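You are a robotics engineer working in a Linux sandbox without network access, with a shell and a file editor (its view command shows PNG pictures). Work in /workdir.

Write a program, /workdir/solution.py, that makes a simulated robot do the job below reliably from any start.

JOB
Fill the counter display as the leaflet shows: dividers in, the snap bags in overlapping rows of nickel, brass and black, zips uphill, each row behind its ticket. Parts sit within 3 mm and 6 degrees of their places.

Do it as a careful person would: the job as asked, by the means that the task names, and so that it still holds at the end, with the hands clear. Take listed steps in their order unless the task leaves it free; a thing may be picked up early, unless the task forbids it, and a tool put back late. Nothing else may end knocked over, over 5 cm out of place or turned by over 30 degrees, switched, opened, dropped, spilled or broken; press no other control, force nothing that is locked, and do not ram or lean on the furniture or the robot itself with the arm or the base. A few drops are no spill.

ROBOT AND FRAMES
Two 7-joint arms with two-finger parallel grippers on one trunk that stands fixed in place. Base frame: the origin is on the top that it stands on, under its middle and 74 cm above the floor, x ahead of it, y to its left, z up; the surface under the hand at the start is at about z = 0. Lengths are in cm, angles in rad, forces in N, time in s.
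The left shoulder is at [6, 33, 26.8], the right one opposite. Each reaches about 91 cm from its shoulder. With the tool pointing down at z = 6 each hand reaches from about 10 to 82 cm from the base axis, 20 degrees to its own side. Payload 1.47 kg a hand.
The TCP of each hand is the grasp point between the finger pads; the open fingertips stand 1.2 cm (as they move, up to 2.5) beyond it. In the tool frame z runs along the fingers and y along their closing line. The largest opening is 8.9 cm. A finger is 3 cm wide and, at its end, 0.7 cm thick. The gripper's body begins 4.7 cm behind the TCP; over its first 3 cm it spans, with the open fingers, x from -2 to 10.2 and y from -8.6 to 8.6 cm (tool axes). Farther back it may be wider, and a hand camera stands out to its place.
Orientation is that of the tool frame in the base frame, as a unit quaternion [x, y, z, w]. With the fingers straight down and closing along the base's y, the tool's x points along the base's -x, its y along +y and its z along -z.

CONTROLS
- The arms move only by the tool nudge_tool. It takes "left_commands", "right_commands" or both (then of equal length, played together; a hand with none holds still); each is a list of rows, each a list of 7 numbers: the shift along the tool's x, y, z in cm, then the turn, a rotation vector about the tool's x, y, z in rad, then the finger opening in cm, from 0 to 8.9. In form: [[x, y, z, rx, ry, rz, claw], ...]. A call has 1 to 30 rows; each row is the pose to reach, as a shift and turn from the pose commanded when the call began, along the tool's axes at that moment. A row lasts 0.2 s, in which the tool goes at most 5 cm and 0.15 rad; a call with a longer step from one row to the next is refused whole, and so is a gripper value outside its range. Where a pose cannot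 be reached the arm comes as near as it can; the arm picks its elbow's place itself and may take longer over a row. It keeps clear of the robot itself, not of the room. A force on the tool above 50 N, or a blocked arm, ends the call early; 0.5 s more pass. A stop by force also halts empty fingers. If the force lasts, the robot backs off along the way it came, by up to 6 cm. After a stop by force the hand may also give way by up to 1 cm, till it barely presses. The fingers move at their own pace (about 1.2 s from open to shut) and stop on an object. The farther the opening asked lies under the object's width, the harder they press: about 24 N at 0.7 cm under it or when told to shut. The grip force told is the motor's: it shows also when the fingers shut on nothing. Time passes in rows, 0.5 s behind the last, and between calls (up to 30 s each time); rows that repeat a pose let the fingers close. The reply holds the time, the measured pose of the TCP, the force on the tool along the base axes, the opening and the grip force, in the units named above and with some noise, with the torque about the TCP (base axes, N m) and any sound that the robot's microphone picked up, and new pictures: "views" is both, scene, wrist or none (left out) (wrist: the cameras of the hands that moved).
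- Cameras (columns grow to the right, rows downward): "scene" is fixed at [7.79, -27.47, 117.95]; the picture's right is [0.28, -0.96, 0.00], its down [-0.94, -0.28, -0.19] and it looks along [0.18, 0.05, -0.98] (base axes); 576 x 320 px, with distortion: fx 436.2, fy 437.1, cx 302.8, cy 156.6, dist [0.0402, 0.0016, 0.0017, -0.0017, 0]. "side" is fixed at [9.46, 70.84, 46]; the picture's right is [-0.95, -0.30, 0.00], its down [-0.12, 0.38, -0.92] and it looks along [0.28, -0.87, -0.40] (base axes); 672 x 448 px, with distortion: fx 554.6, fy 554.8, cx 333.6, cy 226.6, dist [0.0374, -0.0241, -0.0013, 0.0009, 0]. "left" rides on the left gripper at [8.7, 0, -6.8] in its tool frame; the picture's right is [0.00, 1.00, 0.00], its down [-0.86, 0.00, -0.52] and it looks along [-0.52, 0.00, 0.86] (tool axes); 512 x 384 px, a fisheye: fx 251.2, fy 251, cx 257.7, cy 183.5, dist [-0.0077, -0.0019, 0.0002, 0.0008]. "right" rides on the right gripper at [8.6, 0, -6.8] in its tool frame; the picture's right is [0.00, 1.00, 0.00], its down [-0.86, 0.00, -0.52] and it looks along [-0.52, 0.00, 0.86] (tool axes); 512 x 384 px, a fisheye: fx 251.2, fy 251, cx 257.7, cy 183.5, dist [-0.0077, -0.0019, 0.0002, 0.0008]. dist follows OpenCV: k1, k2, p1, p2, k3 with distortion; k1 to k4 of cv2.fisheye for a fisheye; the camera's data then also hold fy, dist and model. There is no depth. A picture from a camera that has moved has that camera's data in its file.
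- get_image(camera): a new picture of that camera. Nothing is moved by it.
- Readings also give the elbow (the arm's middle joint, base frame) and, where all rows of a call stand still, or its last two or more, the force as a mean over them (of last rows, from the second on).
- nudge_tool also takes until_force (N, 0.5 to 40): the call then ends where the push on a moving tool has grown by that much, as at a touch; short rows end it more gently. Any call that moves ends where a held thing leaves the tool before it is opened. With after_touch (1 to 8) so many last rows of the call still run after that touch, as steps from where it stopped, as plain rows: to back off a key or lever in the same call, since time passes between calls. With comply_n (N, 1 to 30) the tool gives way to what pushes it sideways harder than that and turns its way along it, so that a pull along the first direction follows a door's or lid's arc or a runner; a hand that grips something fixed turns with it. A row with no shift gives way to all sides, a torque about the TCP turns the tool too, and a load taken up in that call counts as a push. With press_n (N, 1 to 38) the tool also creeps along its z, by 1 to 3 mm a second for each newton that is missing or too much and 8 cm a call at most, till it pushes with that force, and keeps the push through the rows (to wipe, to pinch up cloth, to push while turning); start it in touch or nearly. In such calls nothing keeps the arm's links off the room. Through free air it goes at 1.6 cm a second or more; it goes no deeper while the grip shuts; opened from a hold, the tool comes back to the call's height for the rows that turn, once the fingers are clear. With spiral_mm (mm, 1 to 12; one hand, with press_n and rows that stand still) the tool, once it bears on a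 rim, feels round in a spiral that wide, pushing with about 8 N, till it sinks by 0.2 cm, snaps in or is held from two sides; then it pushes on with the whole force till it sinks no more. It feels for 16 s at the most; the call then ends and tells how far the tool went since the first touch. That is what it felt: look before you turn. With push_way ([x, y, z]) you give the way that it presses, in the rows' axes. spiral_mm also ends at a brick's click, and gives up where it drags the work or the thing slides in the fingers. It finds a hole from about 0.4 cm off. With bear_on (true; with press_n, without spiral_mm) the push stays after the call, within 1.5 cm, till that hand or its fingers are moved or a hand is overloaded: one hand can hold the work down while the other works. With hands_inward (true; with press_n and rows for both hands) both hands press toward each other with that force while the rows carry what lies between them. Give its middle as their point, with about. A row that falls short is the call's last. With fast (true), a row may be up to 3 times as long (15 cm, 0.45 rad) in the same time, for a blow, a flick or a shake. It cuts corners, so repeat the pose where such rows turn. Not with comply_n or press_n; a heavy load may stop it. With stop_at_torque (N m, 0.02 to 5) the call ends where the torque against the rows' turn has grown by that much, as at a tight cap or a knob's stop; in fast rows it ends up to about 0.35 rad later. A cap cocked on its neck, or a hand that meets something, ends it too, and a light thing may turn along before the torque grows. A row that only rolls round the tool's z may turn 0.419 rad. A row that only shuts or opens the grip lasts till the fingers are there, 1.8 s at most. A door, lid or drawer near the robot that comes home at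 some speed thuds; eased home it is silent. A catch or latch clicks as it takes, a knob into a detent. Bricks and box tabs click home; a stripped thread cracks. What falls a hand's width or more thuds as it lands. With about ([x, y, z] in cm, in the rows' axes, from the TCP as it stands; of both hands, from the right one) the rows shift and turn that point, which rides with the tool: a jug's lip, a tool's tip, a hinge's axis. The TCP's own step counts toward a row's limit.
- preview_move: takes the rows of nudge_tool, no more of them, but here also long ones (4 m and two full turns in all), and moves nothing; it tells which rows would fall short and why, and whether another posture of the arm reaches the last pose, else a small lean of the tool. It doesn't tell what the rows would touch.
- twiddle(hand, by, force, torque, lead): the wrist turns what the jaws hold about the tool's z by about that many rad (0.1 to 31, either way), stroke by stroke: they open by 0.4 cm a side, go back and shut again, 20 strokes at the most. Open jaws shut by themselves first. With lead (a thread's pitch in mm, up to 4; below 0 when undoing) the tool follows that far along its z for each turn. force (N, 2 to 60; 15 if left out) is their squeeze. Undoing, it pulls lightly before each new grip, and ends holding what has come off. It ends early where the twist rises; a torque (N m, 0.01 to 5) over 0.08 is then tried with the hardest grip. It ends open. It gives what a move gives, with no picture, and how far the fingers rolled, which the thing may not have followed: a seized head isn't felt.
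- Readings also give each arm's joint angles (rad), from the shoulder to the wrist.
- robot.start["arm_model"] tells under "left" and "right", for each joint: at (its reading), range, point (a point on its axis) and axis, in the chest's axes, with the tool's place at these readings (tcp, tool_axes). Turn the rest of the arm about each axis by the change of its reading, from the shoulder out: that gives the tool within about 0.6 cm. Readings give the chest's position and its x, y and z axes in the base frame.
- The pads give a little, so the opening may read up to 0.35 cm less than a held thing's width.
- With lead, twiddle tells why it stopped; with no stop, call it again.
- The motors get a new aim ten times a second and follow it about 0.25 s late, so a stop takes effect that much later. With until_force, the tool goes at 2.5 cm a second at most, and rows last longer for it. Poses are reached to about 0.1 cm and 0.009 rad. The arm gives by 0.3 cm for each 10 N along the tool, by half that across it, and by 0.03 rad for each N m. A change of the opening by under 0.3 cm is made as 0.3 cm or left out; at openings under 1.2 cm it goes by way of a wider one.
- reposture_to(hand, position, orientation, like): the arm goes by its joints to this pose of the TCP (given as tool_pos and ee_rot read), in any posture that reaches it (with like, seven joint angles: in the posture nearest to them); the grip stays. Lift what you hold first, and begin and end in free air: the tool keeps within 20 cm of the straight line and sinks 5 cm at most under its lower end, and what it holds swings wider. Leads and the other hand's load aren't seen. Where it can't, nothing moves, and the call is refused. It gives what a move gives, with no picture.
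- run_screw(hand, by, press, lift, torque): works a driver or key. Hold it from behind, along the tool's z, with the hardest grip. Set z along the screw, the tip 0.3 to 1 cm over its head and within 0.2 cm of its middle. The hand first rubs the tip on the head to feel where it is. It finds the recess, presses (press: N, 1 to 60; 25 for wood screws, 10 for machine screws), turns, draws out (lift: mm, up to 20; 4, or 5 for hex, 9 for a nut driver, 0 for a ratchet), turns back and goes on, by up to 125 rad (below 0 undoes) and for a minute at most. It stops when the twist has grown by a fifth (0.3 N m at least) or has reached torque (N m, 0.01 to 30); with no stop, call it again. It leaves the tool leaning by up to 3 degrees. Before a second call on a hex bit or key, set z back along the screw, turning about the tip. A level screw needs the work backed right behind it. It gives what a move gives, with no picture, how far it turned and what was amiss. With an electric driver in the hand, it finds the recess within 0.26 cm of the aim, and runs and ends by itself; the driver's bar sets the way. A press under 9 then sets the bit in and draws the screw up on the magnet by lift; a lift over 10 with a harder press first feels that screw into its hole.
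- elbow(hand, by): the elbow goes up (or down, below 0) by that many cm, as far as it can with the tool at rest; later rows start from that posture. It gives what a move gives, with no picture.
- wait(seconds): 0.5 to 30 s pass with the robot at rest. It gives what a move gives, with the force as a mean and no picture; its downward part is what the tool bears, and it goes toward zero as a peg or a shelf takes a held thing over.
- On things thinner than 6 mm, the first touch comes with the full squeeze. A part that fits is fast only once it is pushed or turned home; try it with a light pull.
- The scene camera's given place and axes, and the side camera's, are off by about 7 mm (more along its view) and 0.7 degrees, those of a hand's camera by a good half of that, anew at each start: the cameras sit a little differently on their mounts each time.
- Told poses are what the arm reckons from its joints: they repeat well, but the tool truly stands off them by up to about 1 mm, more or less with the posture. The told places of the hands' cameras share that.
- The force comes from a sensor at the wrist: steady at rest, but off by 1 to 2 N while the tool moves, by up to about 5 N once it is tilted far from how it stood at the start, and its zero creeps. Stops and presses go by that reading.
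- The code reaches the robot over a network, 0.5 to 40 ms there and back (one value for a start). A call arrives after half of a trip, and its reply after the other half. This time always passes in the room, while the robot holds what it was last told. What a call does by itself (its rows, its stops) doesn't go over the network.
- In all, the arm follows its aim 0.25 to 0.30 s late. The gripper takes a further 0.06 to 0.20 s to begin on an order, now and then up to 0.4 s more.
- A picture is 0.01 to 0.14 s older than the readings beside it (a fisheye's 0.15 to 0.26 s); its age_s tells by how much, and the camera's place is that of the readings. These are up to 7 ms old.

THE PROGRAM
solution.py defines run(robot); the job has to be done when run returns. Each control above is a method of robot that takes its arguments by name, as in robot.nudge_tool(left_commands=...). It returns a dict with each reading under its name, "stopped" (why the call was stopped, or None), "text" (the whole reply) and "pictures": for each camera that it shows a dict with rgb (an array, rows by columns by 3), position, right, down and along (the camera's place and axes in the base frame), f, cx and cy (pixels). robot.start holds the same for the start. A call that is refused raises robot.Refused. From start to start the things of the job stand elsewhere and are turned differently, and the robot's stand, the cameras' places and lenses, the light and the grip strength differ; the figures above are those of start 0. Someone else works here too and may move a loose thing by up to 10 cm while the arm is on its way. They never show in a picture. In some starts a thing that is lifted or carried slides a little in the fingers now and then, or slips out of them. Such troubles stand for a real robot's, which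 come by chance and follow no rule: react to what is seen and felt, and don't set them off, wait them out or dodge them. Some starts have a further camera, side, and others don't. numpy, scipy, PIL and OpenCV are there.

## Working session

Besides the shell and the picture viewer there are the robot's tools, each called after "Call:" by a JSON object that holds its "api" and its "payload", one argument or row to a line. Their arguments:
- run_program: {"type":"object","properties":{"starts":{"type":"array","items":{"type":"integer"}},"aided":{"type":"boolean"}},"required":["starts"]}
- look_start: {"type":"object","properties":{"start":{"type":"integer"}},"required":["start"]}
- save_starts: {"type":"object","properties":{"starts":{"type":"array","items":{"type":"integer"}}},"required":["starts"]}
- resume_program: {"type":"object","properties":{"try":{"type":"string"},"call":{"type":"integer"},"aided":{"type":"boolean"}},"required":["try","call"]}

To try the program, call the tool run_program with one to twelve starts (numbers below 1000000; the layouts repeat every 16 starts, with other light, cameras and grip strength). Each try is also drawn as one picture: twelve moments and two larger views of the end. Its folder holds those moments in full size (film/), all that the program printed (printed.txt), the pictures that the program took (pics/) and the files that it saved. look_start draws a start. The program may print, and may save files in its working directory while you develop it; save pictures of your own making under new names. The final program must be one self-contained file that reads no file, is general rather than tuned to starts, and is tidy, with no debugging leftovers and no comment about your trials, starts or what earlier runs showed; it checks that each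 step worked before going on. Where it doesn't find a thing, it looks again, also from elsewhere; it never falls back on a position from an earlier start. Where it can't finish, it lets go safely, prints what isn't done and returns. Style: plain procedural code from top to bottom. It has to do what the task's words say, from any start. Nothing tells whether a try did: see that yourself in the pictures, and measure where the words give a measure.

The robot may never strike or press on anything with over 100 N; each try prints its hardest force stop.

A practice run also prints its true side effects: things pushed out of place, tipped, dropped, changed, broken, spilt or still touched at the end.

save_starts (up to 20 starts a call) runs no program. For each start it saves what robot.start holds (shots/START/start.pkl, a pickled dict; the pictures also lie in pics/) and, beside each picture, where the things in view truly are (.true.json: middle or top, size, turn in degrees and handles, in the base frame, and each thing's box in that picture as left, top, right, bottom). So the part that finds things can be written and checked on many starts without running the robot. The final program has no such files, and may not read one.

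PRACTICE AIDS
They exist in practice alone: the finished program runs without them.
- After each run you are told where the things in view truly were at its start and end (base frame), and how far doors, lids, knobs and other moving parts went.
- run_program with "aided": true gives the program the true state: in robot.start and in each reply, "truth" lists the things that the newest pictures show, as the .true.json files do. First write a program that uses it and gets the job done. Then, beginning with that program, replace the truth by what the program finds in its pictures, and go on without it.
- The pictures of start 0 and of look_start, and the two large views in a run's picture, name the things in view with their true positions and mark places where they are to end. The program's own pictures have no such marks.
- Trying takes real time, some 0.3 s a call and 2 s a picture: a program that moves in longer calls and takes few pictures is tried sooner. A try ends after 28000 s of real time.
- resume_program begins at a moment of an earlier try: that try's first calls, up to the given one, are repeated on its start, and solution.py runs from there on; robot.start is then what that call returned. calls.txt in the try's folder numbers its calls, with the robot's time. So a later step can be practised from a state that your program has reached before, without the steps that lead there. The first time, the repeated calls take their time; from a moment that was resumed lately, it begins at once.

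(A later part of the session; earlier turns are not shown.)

```bash
cd /workdir; ls; wc dev/p*.py dev/dbg.py
```

```text
dev
dev_bak1
pics
runs
shots
solution.py
start0
v
  126   482  3455 dev/p1_geom.py
  275  1774 12996 dev/p2_arm.py
   97   574  4633 dev/p3_cam.py
  357  2615 19937 dev/p4_see.py
  382  2387 18852 dev/p5_job.py
   58   397  3264 dev/dbg.py
 1295  8229 63137 total
```

```bash
cd /workdir/dev; cat p1_geom.py p2_arm.py p3_cam.py
```

```text
"""Fill the counter display: dividers, three tiers of snap bags from the back, then the tickets.

Lengths are in cm and angles in rad. A pose is a pair (position, rotation matrix).
The display's frame has x to the right, y uphill and z up, seen from its ticket side.
"""
import time

import cv2
import numpy as np
from scipy import ndimage
from scipy.optimize import least_squares
from scipy.spatial import ConvexHull
from scipy.spatial.transform import Rotation

HANDS = ('left', 'right')
FINISHES = ('nickel', 'brass', 'black')
X, Y, Z = np.eye(3)
TABLE = np.zeros(3), np.eye(3)

# The display.
LANE_X = {'nickel': -8.26, 'brass': 0.0, 'black': 8.26}
SLOT_X = 4.136
SLOPE = np.arctan(0.409)
RAMP_Y = (-9.36, -3.53, 2.30, 11.05)
STRIP_Y = (-4.02, 1.83, 10.40)
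FLOOR_Z = 0.4
POCKET_Y, POCKET_Z = -10.61, 1.56


# ---------------------------------------------------------------- geometry

def turn(axis, angle):
    x, y, z = axis
    k, angle = np.array([[0, -z, y], [z, 0, -x], [-y, x, 0]]), np.asarray(angle)[..., None, None]
    return np.eye(3) + np.sin(angle) * k + (1 - np.cos(angle)) * k @ k


def rotvec(rot):
    return Rotation.from_matrix(rot).as_rotvec()


def rotmat(vector):
    angle = np.linalg.norm(vector)
    return turn(vector / angle, angle) if angle > 1e-12 else np.eye(3)


def wrap(angle, period=2 * np.pi):
    return (angle + period / 2) % period - period / 2


def flat_pose(x, y, yaw, z=0.0):
    return np.array([x, y, z], float), turn(Z, yaw)


def yaw_of(rot):
    return np.arctan2(rot[1, 0], rot[0, 0])


def apply(pose, points):
    return np.asarray(points, float) @ pose[1].T + pose[0]


def chain(first, second):
    return apply(first, second[0]), first[1] @ second[1]


def invert(pose):
    return -pose[0] @ pose[1], pose[1].T


def shifted(pose, shift):
    return pose[0] + shift, pose[1]


def turned(pose, angle):
    return pose[0], pose[1] @ turn(Z, angle)


def apart(a, b):
    return np.hypot(a[0] - b[0], a[1] - b[1])


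def tool_down(heading, pitch=0.0):
    """Fingers down, the camera looking toward heading; pitch swings the fingers that way too."""
    return turn(Z, heading) @ turn(Y, -pitch) @ np.diag([-1.0, 1.0, -1.0])


def corners(xs, ys, zs):
    return np.array([[x, y, z] for x in xs for y in ys for z in zs], float)


def solid(points):
    """The planes of the convex hull of the points."""
    return np.unique(ConvexHull(points).equations.round(6), axis=0)


def placed(pose, planes):
    normals = planes[:, :3] @ pose[1].T
    return np.c_[normals, planes[:, 3] - normals @ pose[0]]


def distances(points, solids):
    """How far a cloud of points, or each of several clouds, keeps from each solid."""
    return [(points @ s[:, :3].T + s[:, 3]).max(-1).min(-1) for s in solids]


def clearance(points, solids):
    return min(distances(np.atleast_2d(points), solids), default=99.0)


def hidden(eye, points, solids):
    """Which points have one of the solids between them and the eye."""
    way = eye - points
    reach = np.linalg.norm(way, axis=-1)
    way = way / reach[..., None]
    out = np.zeros(points.shape[:-1], bool)
    for s in solids:
        rate = way @ s[:, :3].T
        rate = np.where(np.abs(rate) < 1e-9, 1e-9, rate)
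        t = -(points @ s[:, :3].T + s[:, 3]) / rate
        enter = np.maximum(np.where(rate < 0, t, -1e9).max(-1), 0)
        leave = np.minimum(np.where(rate > 0, t, 1e9).min(-1), reach)
        out |= leave > enter + 0.06
    return out


# ---------------------------------------------------------------- arms

CARRY_FLOOR = 7.5
HIGH = 33.0
RING = turn(Z, np.arange(16) * np.pi / 8) @ X
# Posture families: the joint that is held, its value, a seed for the wrist's bend, and a cost.
FAMILIES = ((2, 0.0, 1.2, 0.0), (4, 2.5, -0.7, 0.5), (4, -2.5, -0.7, 0.5), (2, 0.7, 1.2, 0.7), (2, -0.7, 1.2, 0.7),
            (4, 2.0, -0.9, 1.0), (4, -2.0, -0.9, 1.0), (4, 2.85, -0.5, 0.6), (4, -2.85, -0.5, 0.6))


class Setback(Exception):
    """A step didn't work out."""


def read_arm(start, hand):
    model = start['arm_model'][hand]
    chest = np.array(start['chest position'], float), np.array(start['chest axes'], float).T
    axes = np.array(model['axis']) @ chest[1].T
    tool = apply(chest, model['tcp']), Rotation.from_matrix(chest[1] @ np.array(model['tool_axes']).T).as_matrix()
    points = apply(chest, model['point'])
    base = points[0] * [1, 1, 0]
    return {'zero': np.array(model['at']), 'range': np.array(model['range']), 'points': points, 'tool': tool,
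            'axes': axes / np.linalg.norm(axes, axis=1)[:, None], 'base': base,
            'parked': solid(base + np.r_[9 * RING + 22 * Z, 10 * RING + 65 * Z])}


def forward(arm, joints):
    """The tool's pose, and a point and the axis of each joint, for one posture or a row of postures."""
    rot, shift = np.eye(3), np.zeros(3)
    points, axes = np.zeros((2, *joints.shape, 3))
    for i in range(7):
        points[..., i, :], axes[..., i, :] = rot @ arm['points'][i] + shift, rot @ arm['axes'][i]
        rot = rot @ turn(arm['axes'][i], joints[..., i] - arm['zero'][i])
        shift = points[..., i, :] - rot @ arm['points'][i]
    return (rot @ arm['tool'][0] + shift, rot @ arm['tool'][1]), points, axes


def inverse(arm, pose, seed, held_joint):
    """Joints that reach the pose from the seed with one joint held, or None."""
    joints = np.array(seed, float)
    free = [i for i in range(7) if i != held_joint]
    for _ in range(30):
        (p, rot), points, axes = forward(arm, joints)
        miss = np.r_[(pose[0] - p) / 30, rotvec(pose[1] @ rot.T)]
        if np.abs(miss).max() < 3e-4:
            joints[[0, 2, 4, 6]] = wrap(joints[[0, 2, 4, 6]])
            return joints
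        jac = np.r_[np.cross(axes, p - points).T / 30, axes.T][:, free]
        step = np.linalg.solve(jac.T @ jac + 1e-4 * np.eye(6), jac.T @ miss)
        joints[free] += step * min(1, 0.4 / np.abs(step).max())
    return None


def family_seed(arm, pose, family):
    joint, value, bend, _ = family
    wrist = pose[0] - 22 * pose[1][:, 2] - arm['base']
    seed = np.array([0, -0.6 + np.hypot(*wrist[:2]) / 45, 0, 3.4 - np.hypot(*wrist[:2]) / 32, 0, bend, 0])
    seed[joint] = value
    now = forward(arm, seed)[0][0] - arm['base']
    seed[0] = wrap(np.arctan2(wrist[1], wrist[0]) - np.arctan2(now[1], now[0])) * np.sign(arm['axes'][0][2])
    rest = forward(arm, seed)[0][1].T @ pose[1]
    seed[6] = np.arctan2(rest[1, 0] - rest[0, 1], rest[0, 0] + rest[1, 1])
    seed[6] *= np.sign(arm['axes'][6] @ arm['tool'][1][:, 2])
    return seed


def strain(arm, joints):
    """How near a posture is to a joint's end or to a singular pose; inf where it is unusable."""
    if joints is None:
        return np.inf
    margin = np.minimum(joints - arm['range'][:, 0], arm['range'][:, 1] - joints)
    if margin.min() < 0.04 or joints[3] < 0.6 or joints[1] < -1.35 or abs(joints[0]) > 2.3:
        return np.inf
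    return (3 * np.exp(-margin / 0.07).sum() + 4 * np.exp(-(joints[5] / 0.27) ** 2)
            + 3 * np.exp(-(joints[3] - 0.6) / 0.15) + 2 * max(0, -joints[1] - 0.9))


def fingertip(gap):
    """How far the fingertips stand beyond the TCP at this opening."""
    return np.sqrt(5.5 ** 2 - (gap / 2 - 0.894) ** 2) - 3.0


def hand_points(gap):
    """Points on the outside of the fingers, knuckles, body, camera and wrist, in the tool's frame."""
    g, tip = gap / 2, fingertip(gap)
    rings = [(1.5, g + 0.75, tip), (1.7, g + 1.6, tip - 3.7), (1.3, g + 4.1, tip - 6.1),
             (2.2, 5.6, -4.7), (3.0, 5.8, -9), (3.2, 3.2, -15), (3.5, 3.5, -21), (4.5, 4.5, -27)]
    points = [corners((-a, 0, a), (-b, b), (z,)) for a, b, z in rings]
    camera = [corners((x,), (-1.9, 1.9), (z,)) for x, z in ((7.3, -7.5), (10.2, -5.9), (10.2, -9))]
    wrist = [corners((-4.5, 4.5), (0,), (-15, -21, -27)), corners((0,), (-4.5, 4.5), (-15, -21))]
    return np.vstack(points + camera + wrist)


def stand_solids(st):
    """The arms' columns, with the distance that the robot keeps from them, and the camera post."""
    columns = [solid(st['arms'][h]['base'] + np.r_[7.9 * RING - Z, 7.9 * RING + 33 * Z]) for h in HANDS]
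    return columns + [solid(np.r_[6 * RING - Z, 6 * RING + 6 * Z]), solid(corners((-11, 9.5), (-4, 4), (7, 13.5))),
                      solid(np.r_[3.5 * RING, 3.5 * RING + [-14, 0, 65]])]


def tall_solids(st):
    return st['stand'] + st['leaflets']


def margins(st, hand, joints, points):
    """For each posture: the hand's height, and how far it and the elbow keep from the upper arms and tall things."""
    (place, rot), pivots, axes = forward(st['arms'][hand], joints)
    cloud = points @ rot.transpose(0, 2, 1) + place[:, None]
    upper = pivots[:, None, 1] + np.clip((cloud - pivots[:, None, 1]) @ axes[:, 2, :, None], 0, 30) * axes[:, None, 2]
    elbow = pivots[:, None, 3] + 7 * np.r_[np.eye(3), -np.eye(3)]
    return np.stack([cloud[..., 2].min(1), np.linalg.norm(cloud - upper, axis=2).min(1) - 8,
                     *distances(np.concatenate([cloud, elbow], 1), [st['arms'][other(hand)]['parked'], *tall_solids(st)])], 1)


def postures(st, hand, poses, gap):
    """Postures that take the hand through the poses with local moves, as (cost, joints at the first)."""
    arm, points = st['arms'][hand], hand_points(gap)
    if any(clearance(apply(pose, points), tall_solids(st)) < 0 or apart(pose[0] - 24 * pose[1][:, 2], arm['base']) > 73
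           for pose in poses):
        return []
    found = []
    for family in FAMILIES:
        if len(found) >= 2 and family[3] > min(f[0] for f in found):
            continue
        path = [inverse(arm, poses[0], family_seed(arm, poses[0], family), family[0])]
        for pose in poses[1:]:
            path.append(None if path[-1] is None else inverse(arm, pose, path[-1], family[0]))
        cost = max(strain(arm, joints) for joints in path)
        if cost < np.inf and np.ptp(path, axis=0).max() < 1.3:
            room = margins(st, hand, np.array(path), points)[:, 1:].min()
            if room >= 0:
                found.append((cost + family[3] + 2 * np.exp(-room / 0.7), path[0]))
    return sorted(found, key=lambda f: f[0])


def other(hand):
    return HANDS[1 - HANDS.index(hand)]


def joints_now(st, hand):
    return np.array(st['now'][hand + '_joint angles'])


def pose_now(st, hand):
    now = st['now']
    return np.array(now[hand + '_tool_pos'], float), Rotation.from_quat(now[hand + '_ee_rot']).as_matrix()


def gap_now(st, hand):
    return st['now'][hand + '_finger_gap']


def effort(a, b):
    return 0.15 * np.abs(a - b).max(-1) + 0.06 * np.abs(a - b).sum(-1)


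def settle(st, hand, reply, aim):
    """Take note of a move's outcome. Returns whether the hand got to its aim; raises Setback if it lost its load."""
    st['now'] = reply
    arrived = not reply['stopped'] and np.linalg.norm(aim[0] - pose_now(st, hand)[0]) < 0.6
    st['aim'][hand] = aim if arrived else pose_now(st, hand)
    if st['load'] and ('left the tool' in (reply['stopped'] or '') or gap_now(st, hand) < st['load']['least gap']):
        name, st['load'] = st['load']['name'], None
        raise Setback(f'the {name} slipped out of the fingers')
    return arrived


def rows_to(st, hand, pose, step):
    """The first call's rows on the straight way to the pose, and whether they get there."""
    shift, rot = chain(invert(st['aim'][hand]), pose)
    move = np.r_[shift, rotvec(rot)]
    count = int(np.ceil(max(1, np.linalg.norm(shift) / step, np.linalg.norm(move[3:]) / min(0.12, step * 0.15))))
    return [[*map(float, move * k / count), st['gap'][hand]] for k in range(1, min(count, 30) + 1)], count <= 30


def slide(st, hand, pose, step=3.0, **guard):
    """Move the tool straight to the pose. Returns whether it got there without a stop."""
    while True:
        rows, last = rows_to(st, hand, pose, step)
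        aim = chain(st['aim'][hand], (np.array(rows[-1][:3]), rotmat(np.array(rows[-1][3:6]))))
        arrived = settle(st, hand, st['robot'].nudge_tool(**{hand + '_commands': rows}, **guard), aim)
        if last or not arrived:
            return arrived


def can_slide(st, hand, pose):
    rows = rows_to(st, hand, pose, 99)[0]
    return 'fall short' not in st['robot'].preview_move(**{hand + '_commands': rows})['text']


def set_gap(st, hand, gap):
    """Open or shut the fingers. Returns the opening that they reach."""
    if gap != st['gap'][hand]:
        st['gap'][hand] = float(gap)
        st['now'] = st['robot'].nudge_tool(**{hand + '_commands': [[0, 0, 0, 0, 0, 0, float(gap)]]})
    return gap_now(st, hand)


def route(st, hand, goal, points):
    """Postures that lead clear of everything from where the arm is to the goal, or None."""
    start, limits = joints_now(st, hand), st['arms'][hand]['range']
    ends = margins(st, hand, np.array([start, goal]), points).min(0)
    floor = CARRY_FLOOR if st['surveyed'] else HIGH - 5
    least = np.minimum(ends - 0.2, [floor] + [2.0] * (len(ends) - 1))

    def clear(a, b):
        return (margins(st, hand, np.linspace(a, b, 4 + int(9 * np.abs(a - b).max())), points) > least).all()

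    if clear(start, goal):
        return [goal]
    stops = []
    for near, far in ((start, goal), (goal, start)):
        detours = st['dice'].normal(size=(70, 7)) * [0.3, 0.3, 0.3, 0.3, 0.3, 0.3, 0.4] - [0, 0, 0, 0.3, 0, 0, 0]
        share, size = st['dice'].uniform([[0], [0.3]], [[0.6], [1.5]], (70, 2, 1)).transpose(1, 0, 2)
        tries = np.clip(near + (far - near) * share ** 2 / 0.6 + detours * size, limits[:, 0] + 0.1, limits[:, 1] - 0.1)
        stops.append([near] + [q for q in tries if strain(st['arms'][hand], q) < 5 and clear(near, q)])
    pairs = sorted(((a, b) for a in stops[0] for b in stops[1]),
                   key=lambda p: effort(start, p[0]) + effort(*p) + effort(p[1], goal)
                   + 0.25 * ((p[0] is not start) + (p[1] is not goal)))
    for a, b in pairs[1:500]:
        if clear(a, b):
            return [q for q in (a, b) if q is not start and q is not goal] + [goal]
    return None


def swing(st, hand, joints, pose=None):
    """Go by the joints to a posture, in shorter pieces where the robot won't take it whole. Returns whether it did."""
    robot, here = st['robot'], joints_now(st, hand)
    pose = pose or forward(st['arms'][hand], joints)[0]
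    try:
        return settle(st, hand, robot.reposture_to(hand=hand, position=pose[0].tolist(), like=joints.tolist(),
                                                   orientation=Rotation.from_matrix(pose[1]).as_quat().tolist()), pose)
    except robot.Refused:
        if np.abs(joints - here).max() < 0.5:
            return can_slide(st, hand, pose) and slide(st, hand, pose)
        return swing(st, hand, (here + joints) / 2) and swing(st, hand, joints, pose)


def travel(st, hand, pose, options):
    """Take the hand through free air to the pose, in the best of the given postures. Returns whether it got there."""
    take_over(st, hand)
    points = np.vstack([hand_points(gap_now(st, hand)), st['load']['points'] if st['load'] else np.zeros((0, 3))])
    options = sorted(options, key=lambda o: o[0] + effort(o[1], joints_now(st, hand)))
    for _, goal in (options[:3] * 2)[:4]:
        path = route(st, hand, goal, points)
        note('  route', path and len(path), goal) if not path or len(path) > 1 else 0  #dbg
        if path and all(swing(st, hand, joints, pose if joints is goal else None) for joints in path):
            return True
    return False


def rise(st, hand, height, step=3.0):
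    here = st['aim'][hand]
    if here[0][2] < height - 0.2:
        slide(st, hand, shifted(here, (height - here[0][2]) * Z), step)


def park(st, hand):
    """Swing an arm out to its own side, above everything on the table."""
    base = st['arms'][hand]['base']
    side = np.sign(base[1])
    rise(st, hand, 12)
    tries = [(base + [10, 44 * side, HIGH], tool_down(side * heading)) for heading in (0, -1.5, 3, -3)]
    options = [(o[0] + effort(o[1], joints_now(st, hand)), pose, o) for pose in tries
               for o in postures(st, hand, [pose], 8.9)[:1]]
    return any(travel(st, hand, pose, [o]) for _, pose, o in sorted(options, key=lambda o: o[0]))


def take_over(st, hand):
    """Only one arm works at a time; the other is parked."""
    if st['working'] != hand:
        st['working'] = other(hand)
        if not park(st, other(hand)):
            raise Setback(f"the {other(hand)} arm can't get out of the way")
        st['working'] = hand
# ---------------------------------------------------------------- cameras

def make_view(picture):
    axes = Rotation.from_matrix(np.stack([picture['right'], picture['down'], picture['along']], 1)).as_matrix()
    camera = np.array(picture['position'], float), axes
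    return {'rgb': np.ascontiguousarray(picture['rgb']), 'told': camera, 'camera': camera, 'hand': None,
            'focal': np.array([picture['f'], picture.get('fy', picture['f'])]),
            'centre': np.array([picture['cx'], picture['cy']]), 'fisheye': picture.get('model') == 'fisheye',
            'dist': np.r_[picture.get('dist', []), np.zeros(5)]}


def remount(view, mount):
    """Apply a hand camera's mounting error (shift and turn in its own axes) to a view."""
    view['camera'] = chain(view['told'], (mount[:3], rotmat(mount[3:])))
    return view


def snap(st, hand):
    """A picture from a hand's camera, once the arm has come to rest."""
    time.sleep(0.4)
    view = make_view(st['robot'].get_image(camera=hand)['pictures'][hand])
    view.update(hand=hand, gap=gap_now(st, hand), tool=st['aim'][hand],
                told=chain(st['aim'][hand], st['lens'][hand]))
    return remount(view, st['mount'][hand])


def project(view, points):
    q = (points - view['camera'][0]) @ view['camera'][1]
    k = view['dist']
    if view['fisheye']:
        r = np.hypot(q[..., 0], q[..., 1]) + 1e-12
        angle = np.arctan2(r, q[..., 2])
        a2 = angle * angle
        xy = q[..., :2] * (angle * (1 + a2 * (k[0] + a2 * (k[1] + a2 * (k[2] + a2 * k[3])))) / r)[..., None]
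    else:
        a, b = (np.clip(q[..., i] / np.maximum(q[..., 2], 1e-3), -1.2, 1.2) for i in (0, 1))
        r2 = a * a + b * b
        s = 1 + r2 * (k[0] + r2 * (k[1] + r2 * k[4]))
        xy = np.stack([a * s + 2 * k[2] * a * b + k[3] * (r2 + 2 * a * a),
                       b * s + k[2] * (r2 + 2 * b * b) + 2 * k[3] * a * b], -1)
    return view['centre'] + view['focal'] * xy


def sample(image, pixels, fill=0):
    pixels = np.asarray(pixels, np.float32)
    flat = pixels.reshape(-1, pixels.shape[-2], 2)
    out = cv2.remap(image, flat[..., 0], flat[..., 1], cv2.INTER_LINEAR, borderValue=fill)
    return out.reshape(pixels.shape[:-1] + image.shape[2:])


def open_pixels(view):
    """1 where the picture shows the room, 0 outside the lens's circle and where the hand itself is."""
    if 'open' not in view:
        height, width = view['rgb'].shape[:2]
        mask = np.zeros((height, width), np.uint8)
        mask[2:-2, 2:-2] = 1
        if view['hand']:
            rows, cols = np.mgrid[:height, :width]
            mask[np.hypot(cols - width / 2, rows - height / 2) > 0.485 * width] = 0
            g, tip = view['gap'] / 2, fingertip(view['gap'])
            parts = [corners((-2, 0, 2.4), np.linspace(-6, 6, 7), (-4.4, -7))]
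            for side in (-1, 1):
                parts.append(corners((-1.8, 1.9), (side * (g - 0.15), side * (g + 1.05)), (tip + 0.15, tip - 6)))
                parts.append(np.r_[corners((-1.8, 2.1), (side * (g - 0.6), side * (g + 1.8)), (tip - 3.7, tip - 7)),
                                   corners((-1.5, 1.8), (side * (g + 5),), (tip - 5.6, tip - 8))])
            for part in parts:
                outline = project(view, apply(view['tool'], part)).astype(np.float32)
                cv2.fillConvexPoly(mask, cv2.convexHull(outline).round().astype(np.int32), 0)
        view['open'] = mask.astype(np.float32)
    return view['open']


def look_pose(st, hand, target, distance, heading, pitch):
    """The tool's pose that puts the target on the camera's axis."""
    rot = tool_down(heading, pitch)
    eye, axes = st['lens'][hand]
    return np.asarray(target, float) - rot @ (eye + distance * axes[:, 2]), rot


def look(st, hand, target, distance, headings=None, pitch=-0.45):
    """Picture the target from the easiest of the headings. Returns the view, or None."""
    headings = np.arange(8) * np.pi / 4 if headings is None else headings
    gap, here = gap_now(st, hand), joints_now(st, hand)
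    for lean in (pitch, pitch + 0.35, pitch + 0.7):
        options = []
        for heading in headings:
            pose = look_pose(st, hand, target, distance, heading, lean)
            pose[0][2] = max(pose[0][2], CARRY_FLOOR + 2.5 if st['surveyed'] else HIGH)
            found = postures(st, hand, [pose], gap)
            if found:
                options.append((min(o[0] + effort(o[1], here) for o in found), pose, found))
        for _, pose, found in sorted(options, key=lambda o: o[0])[:3]:
            if travel(st, hand, pose, found):
                return snap(st, hand)
    return None
```

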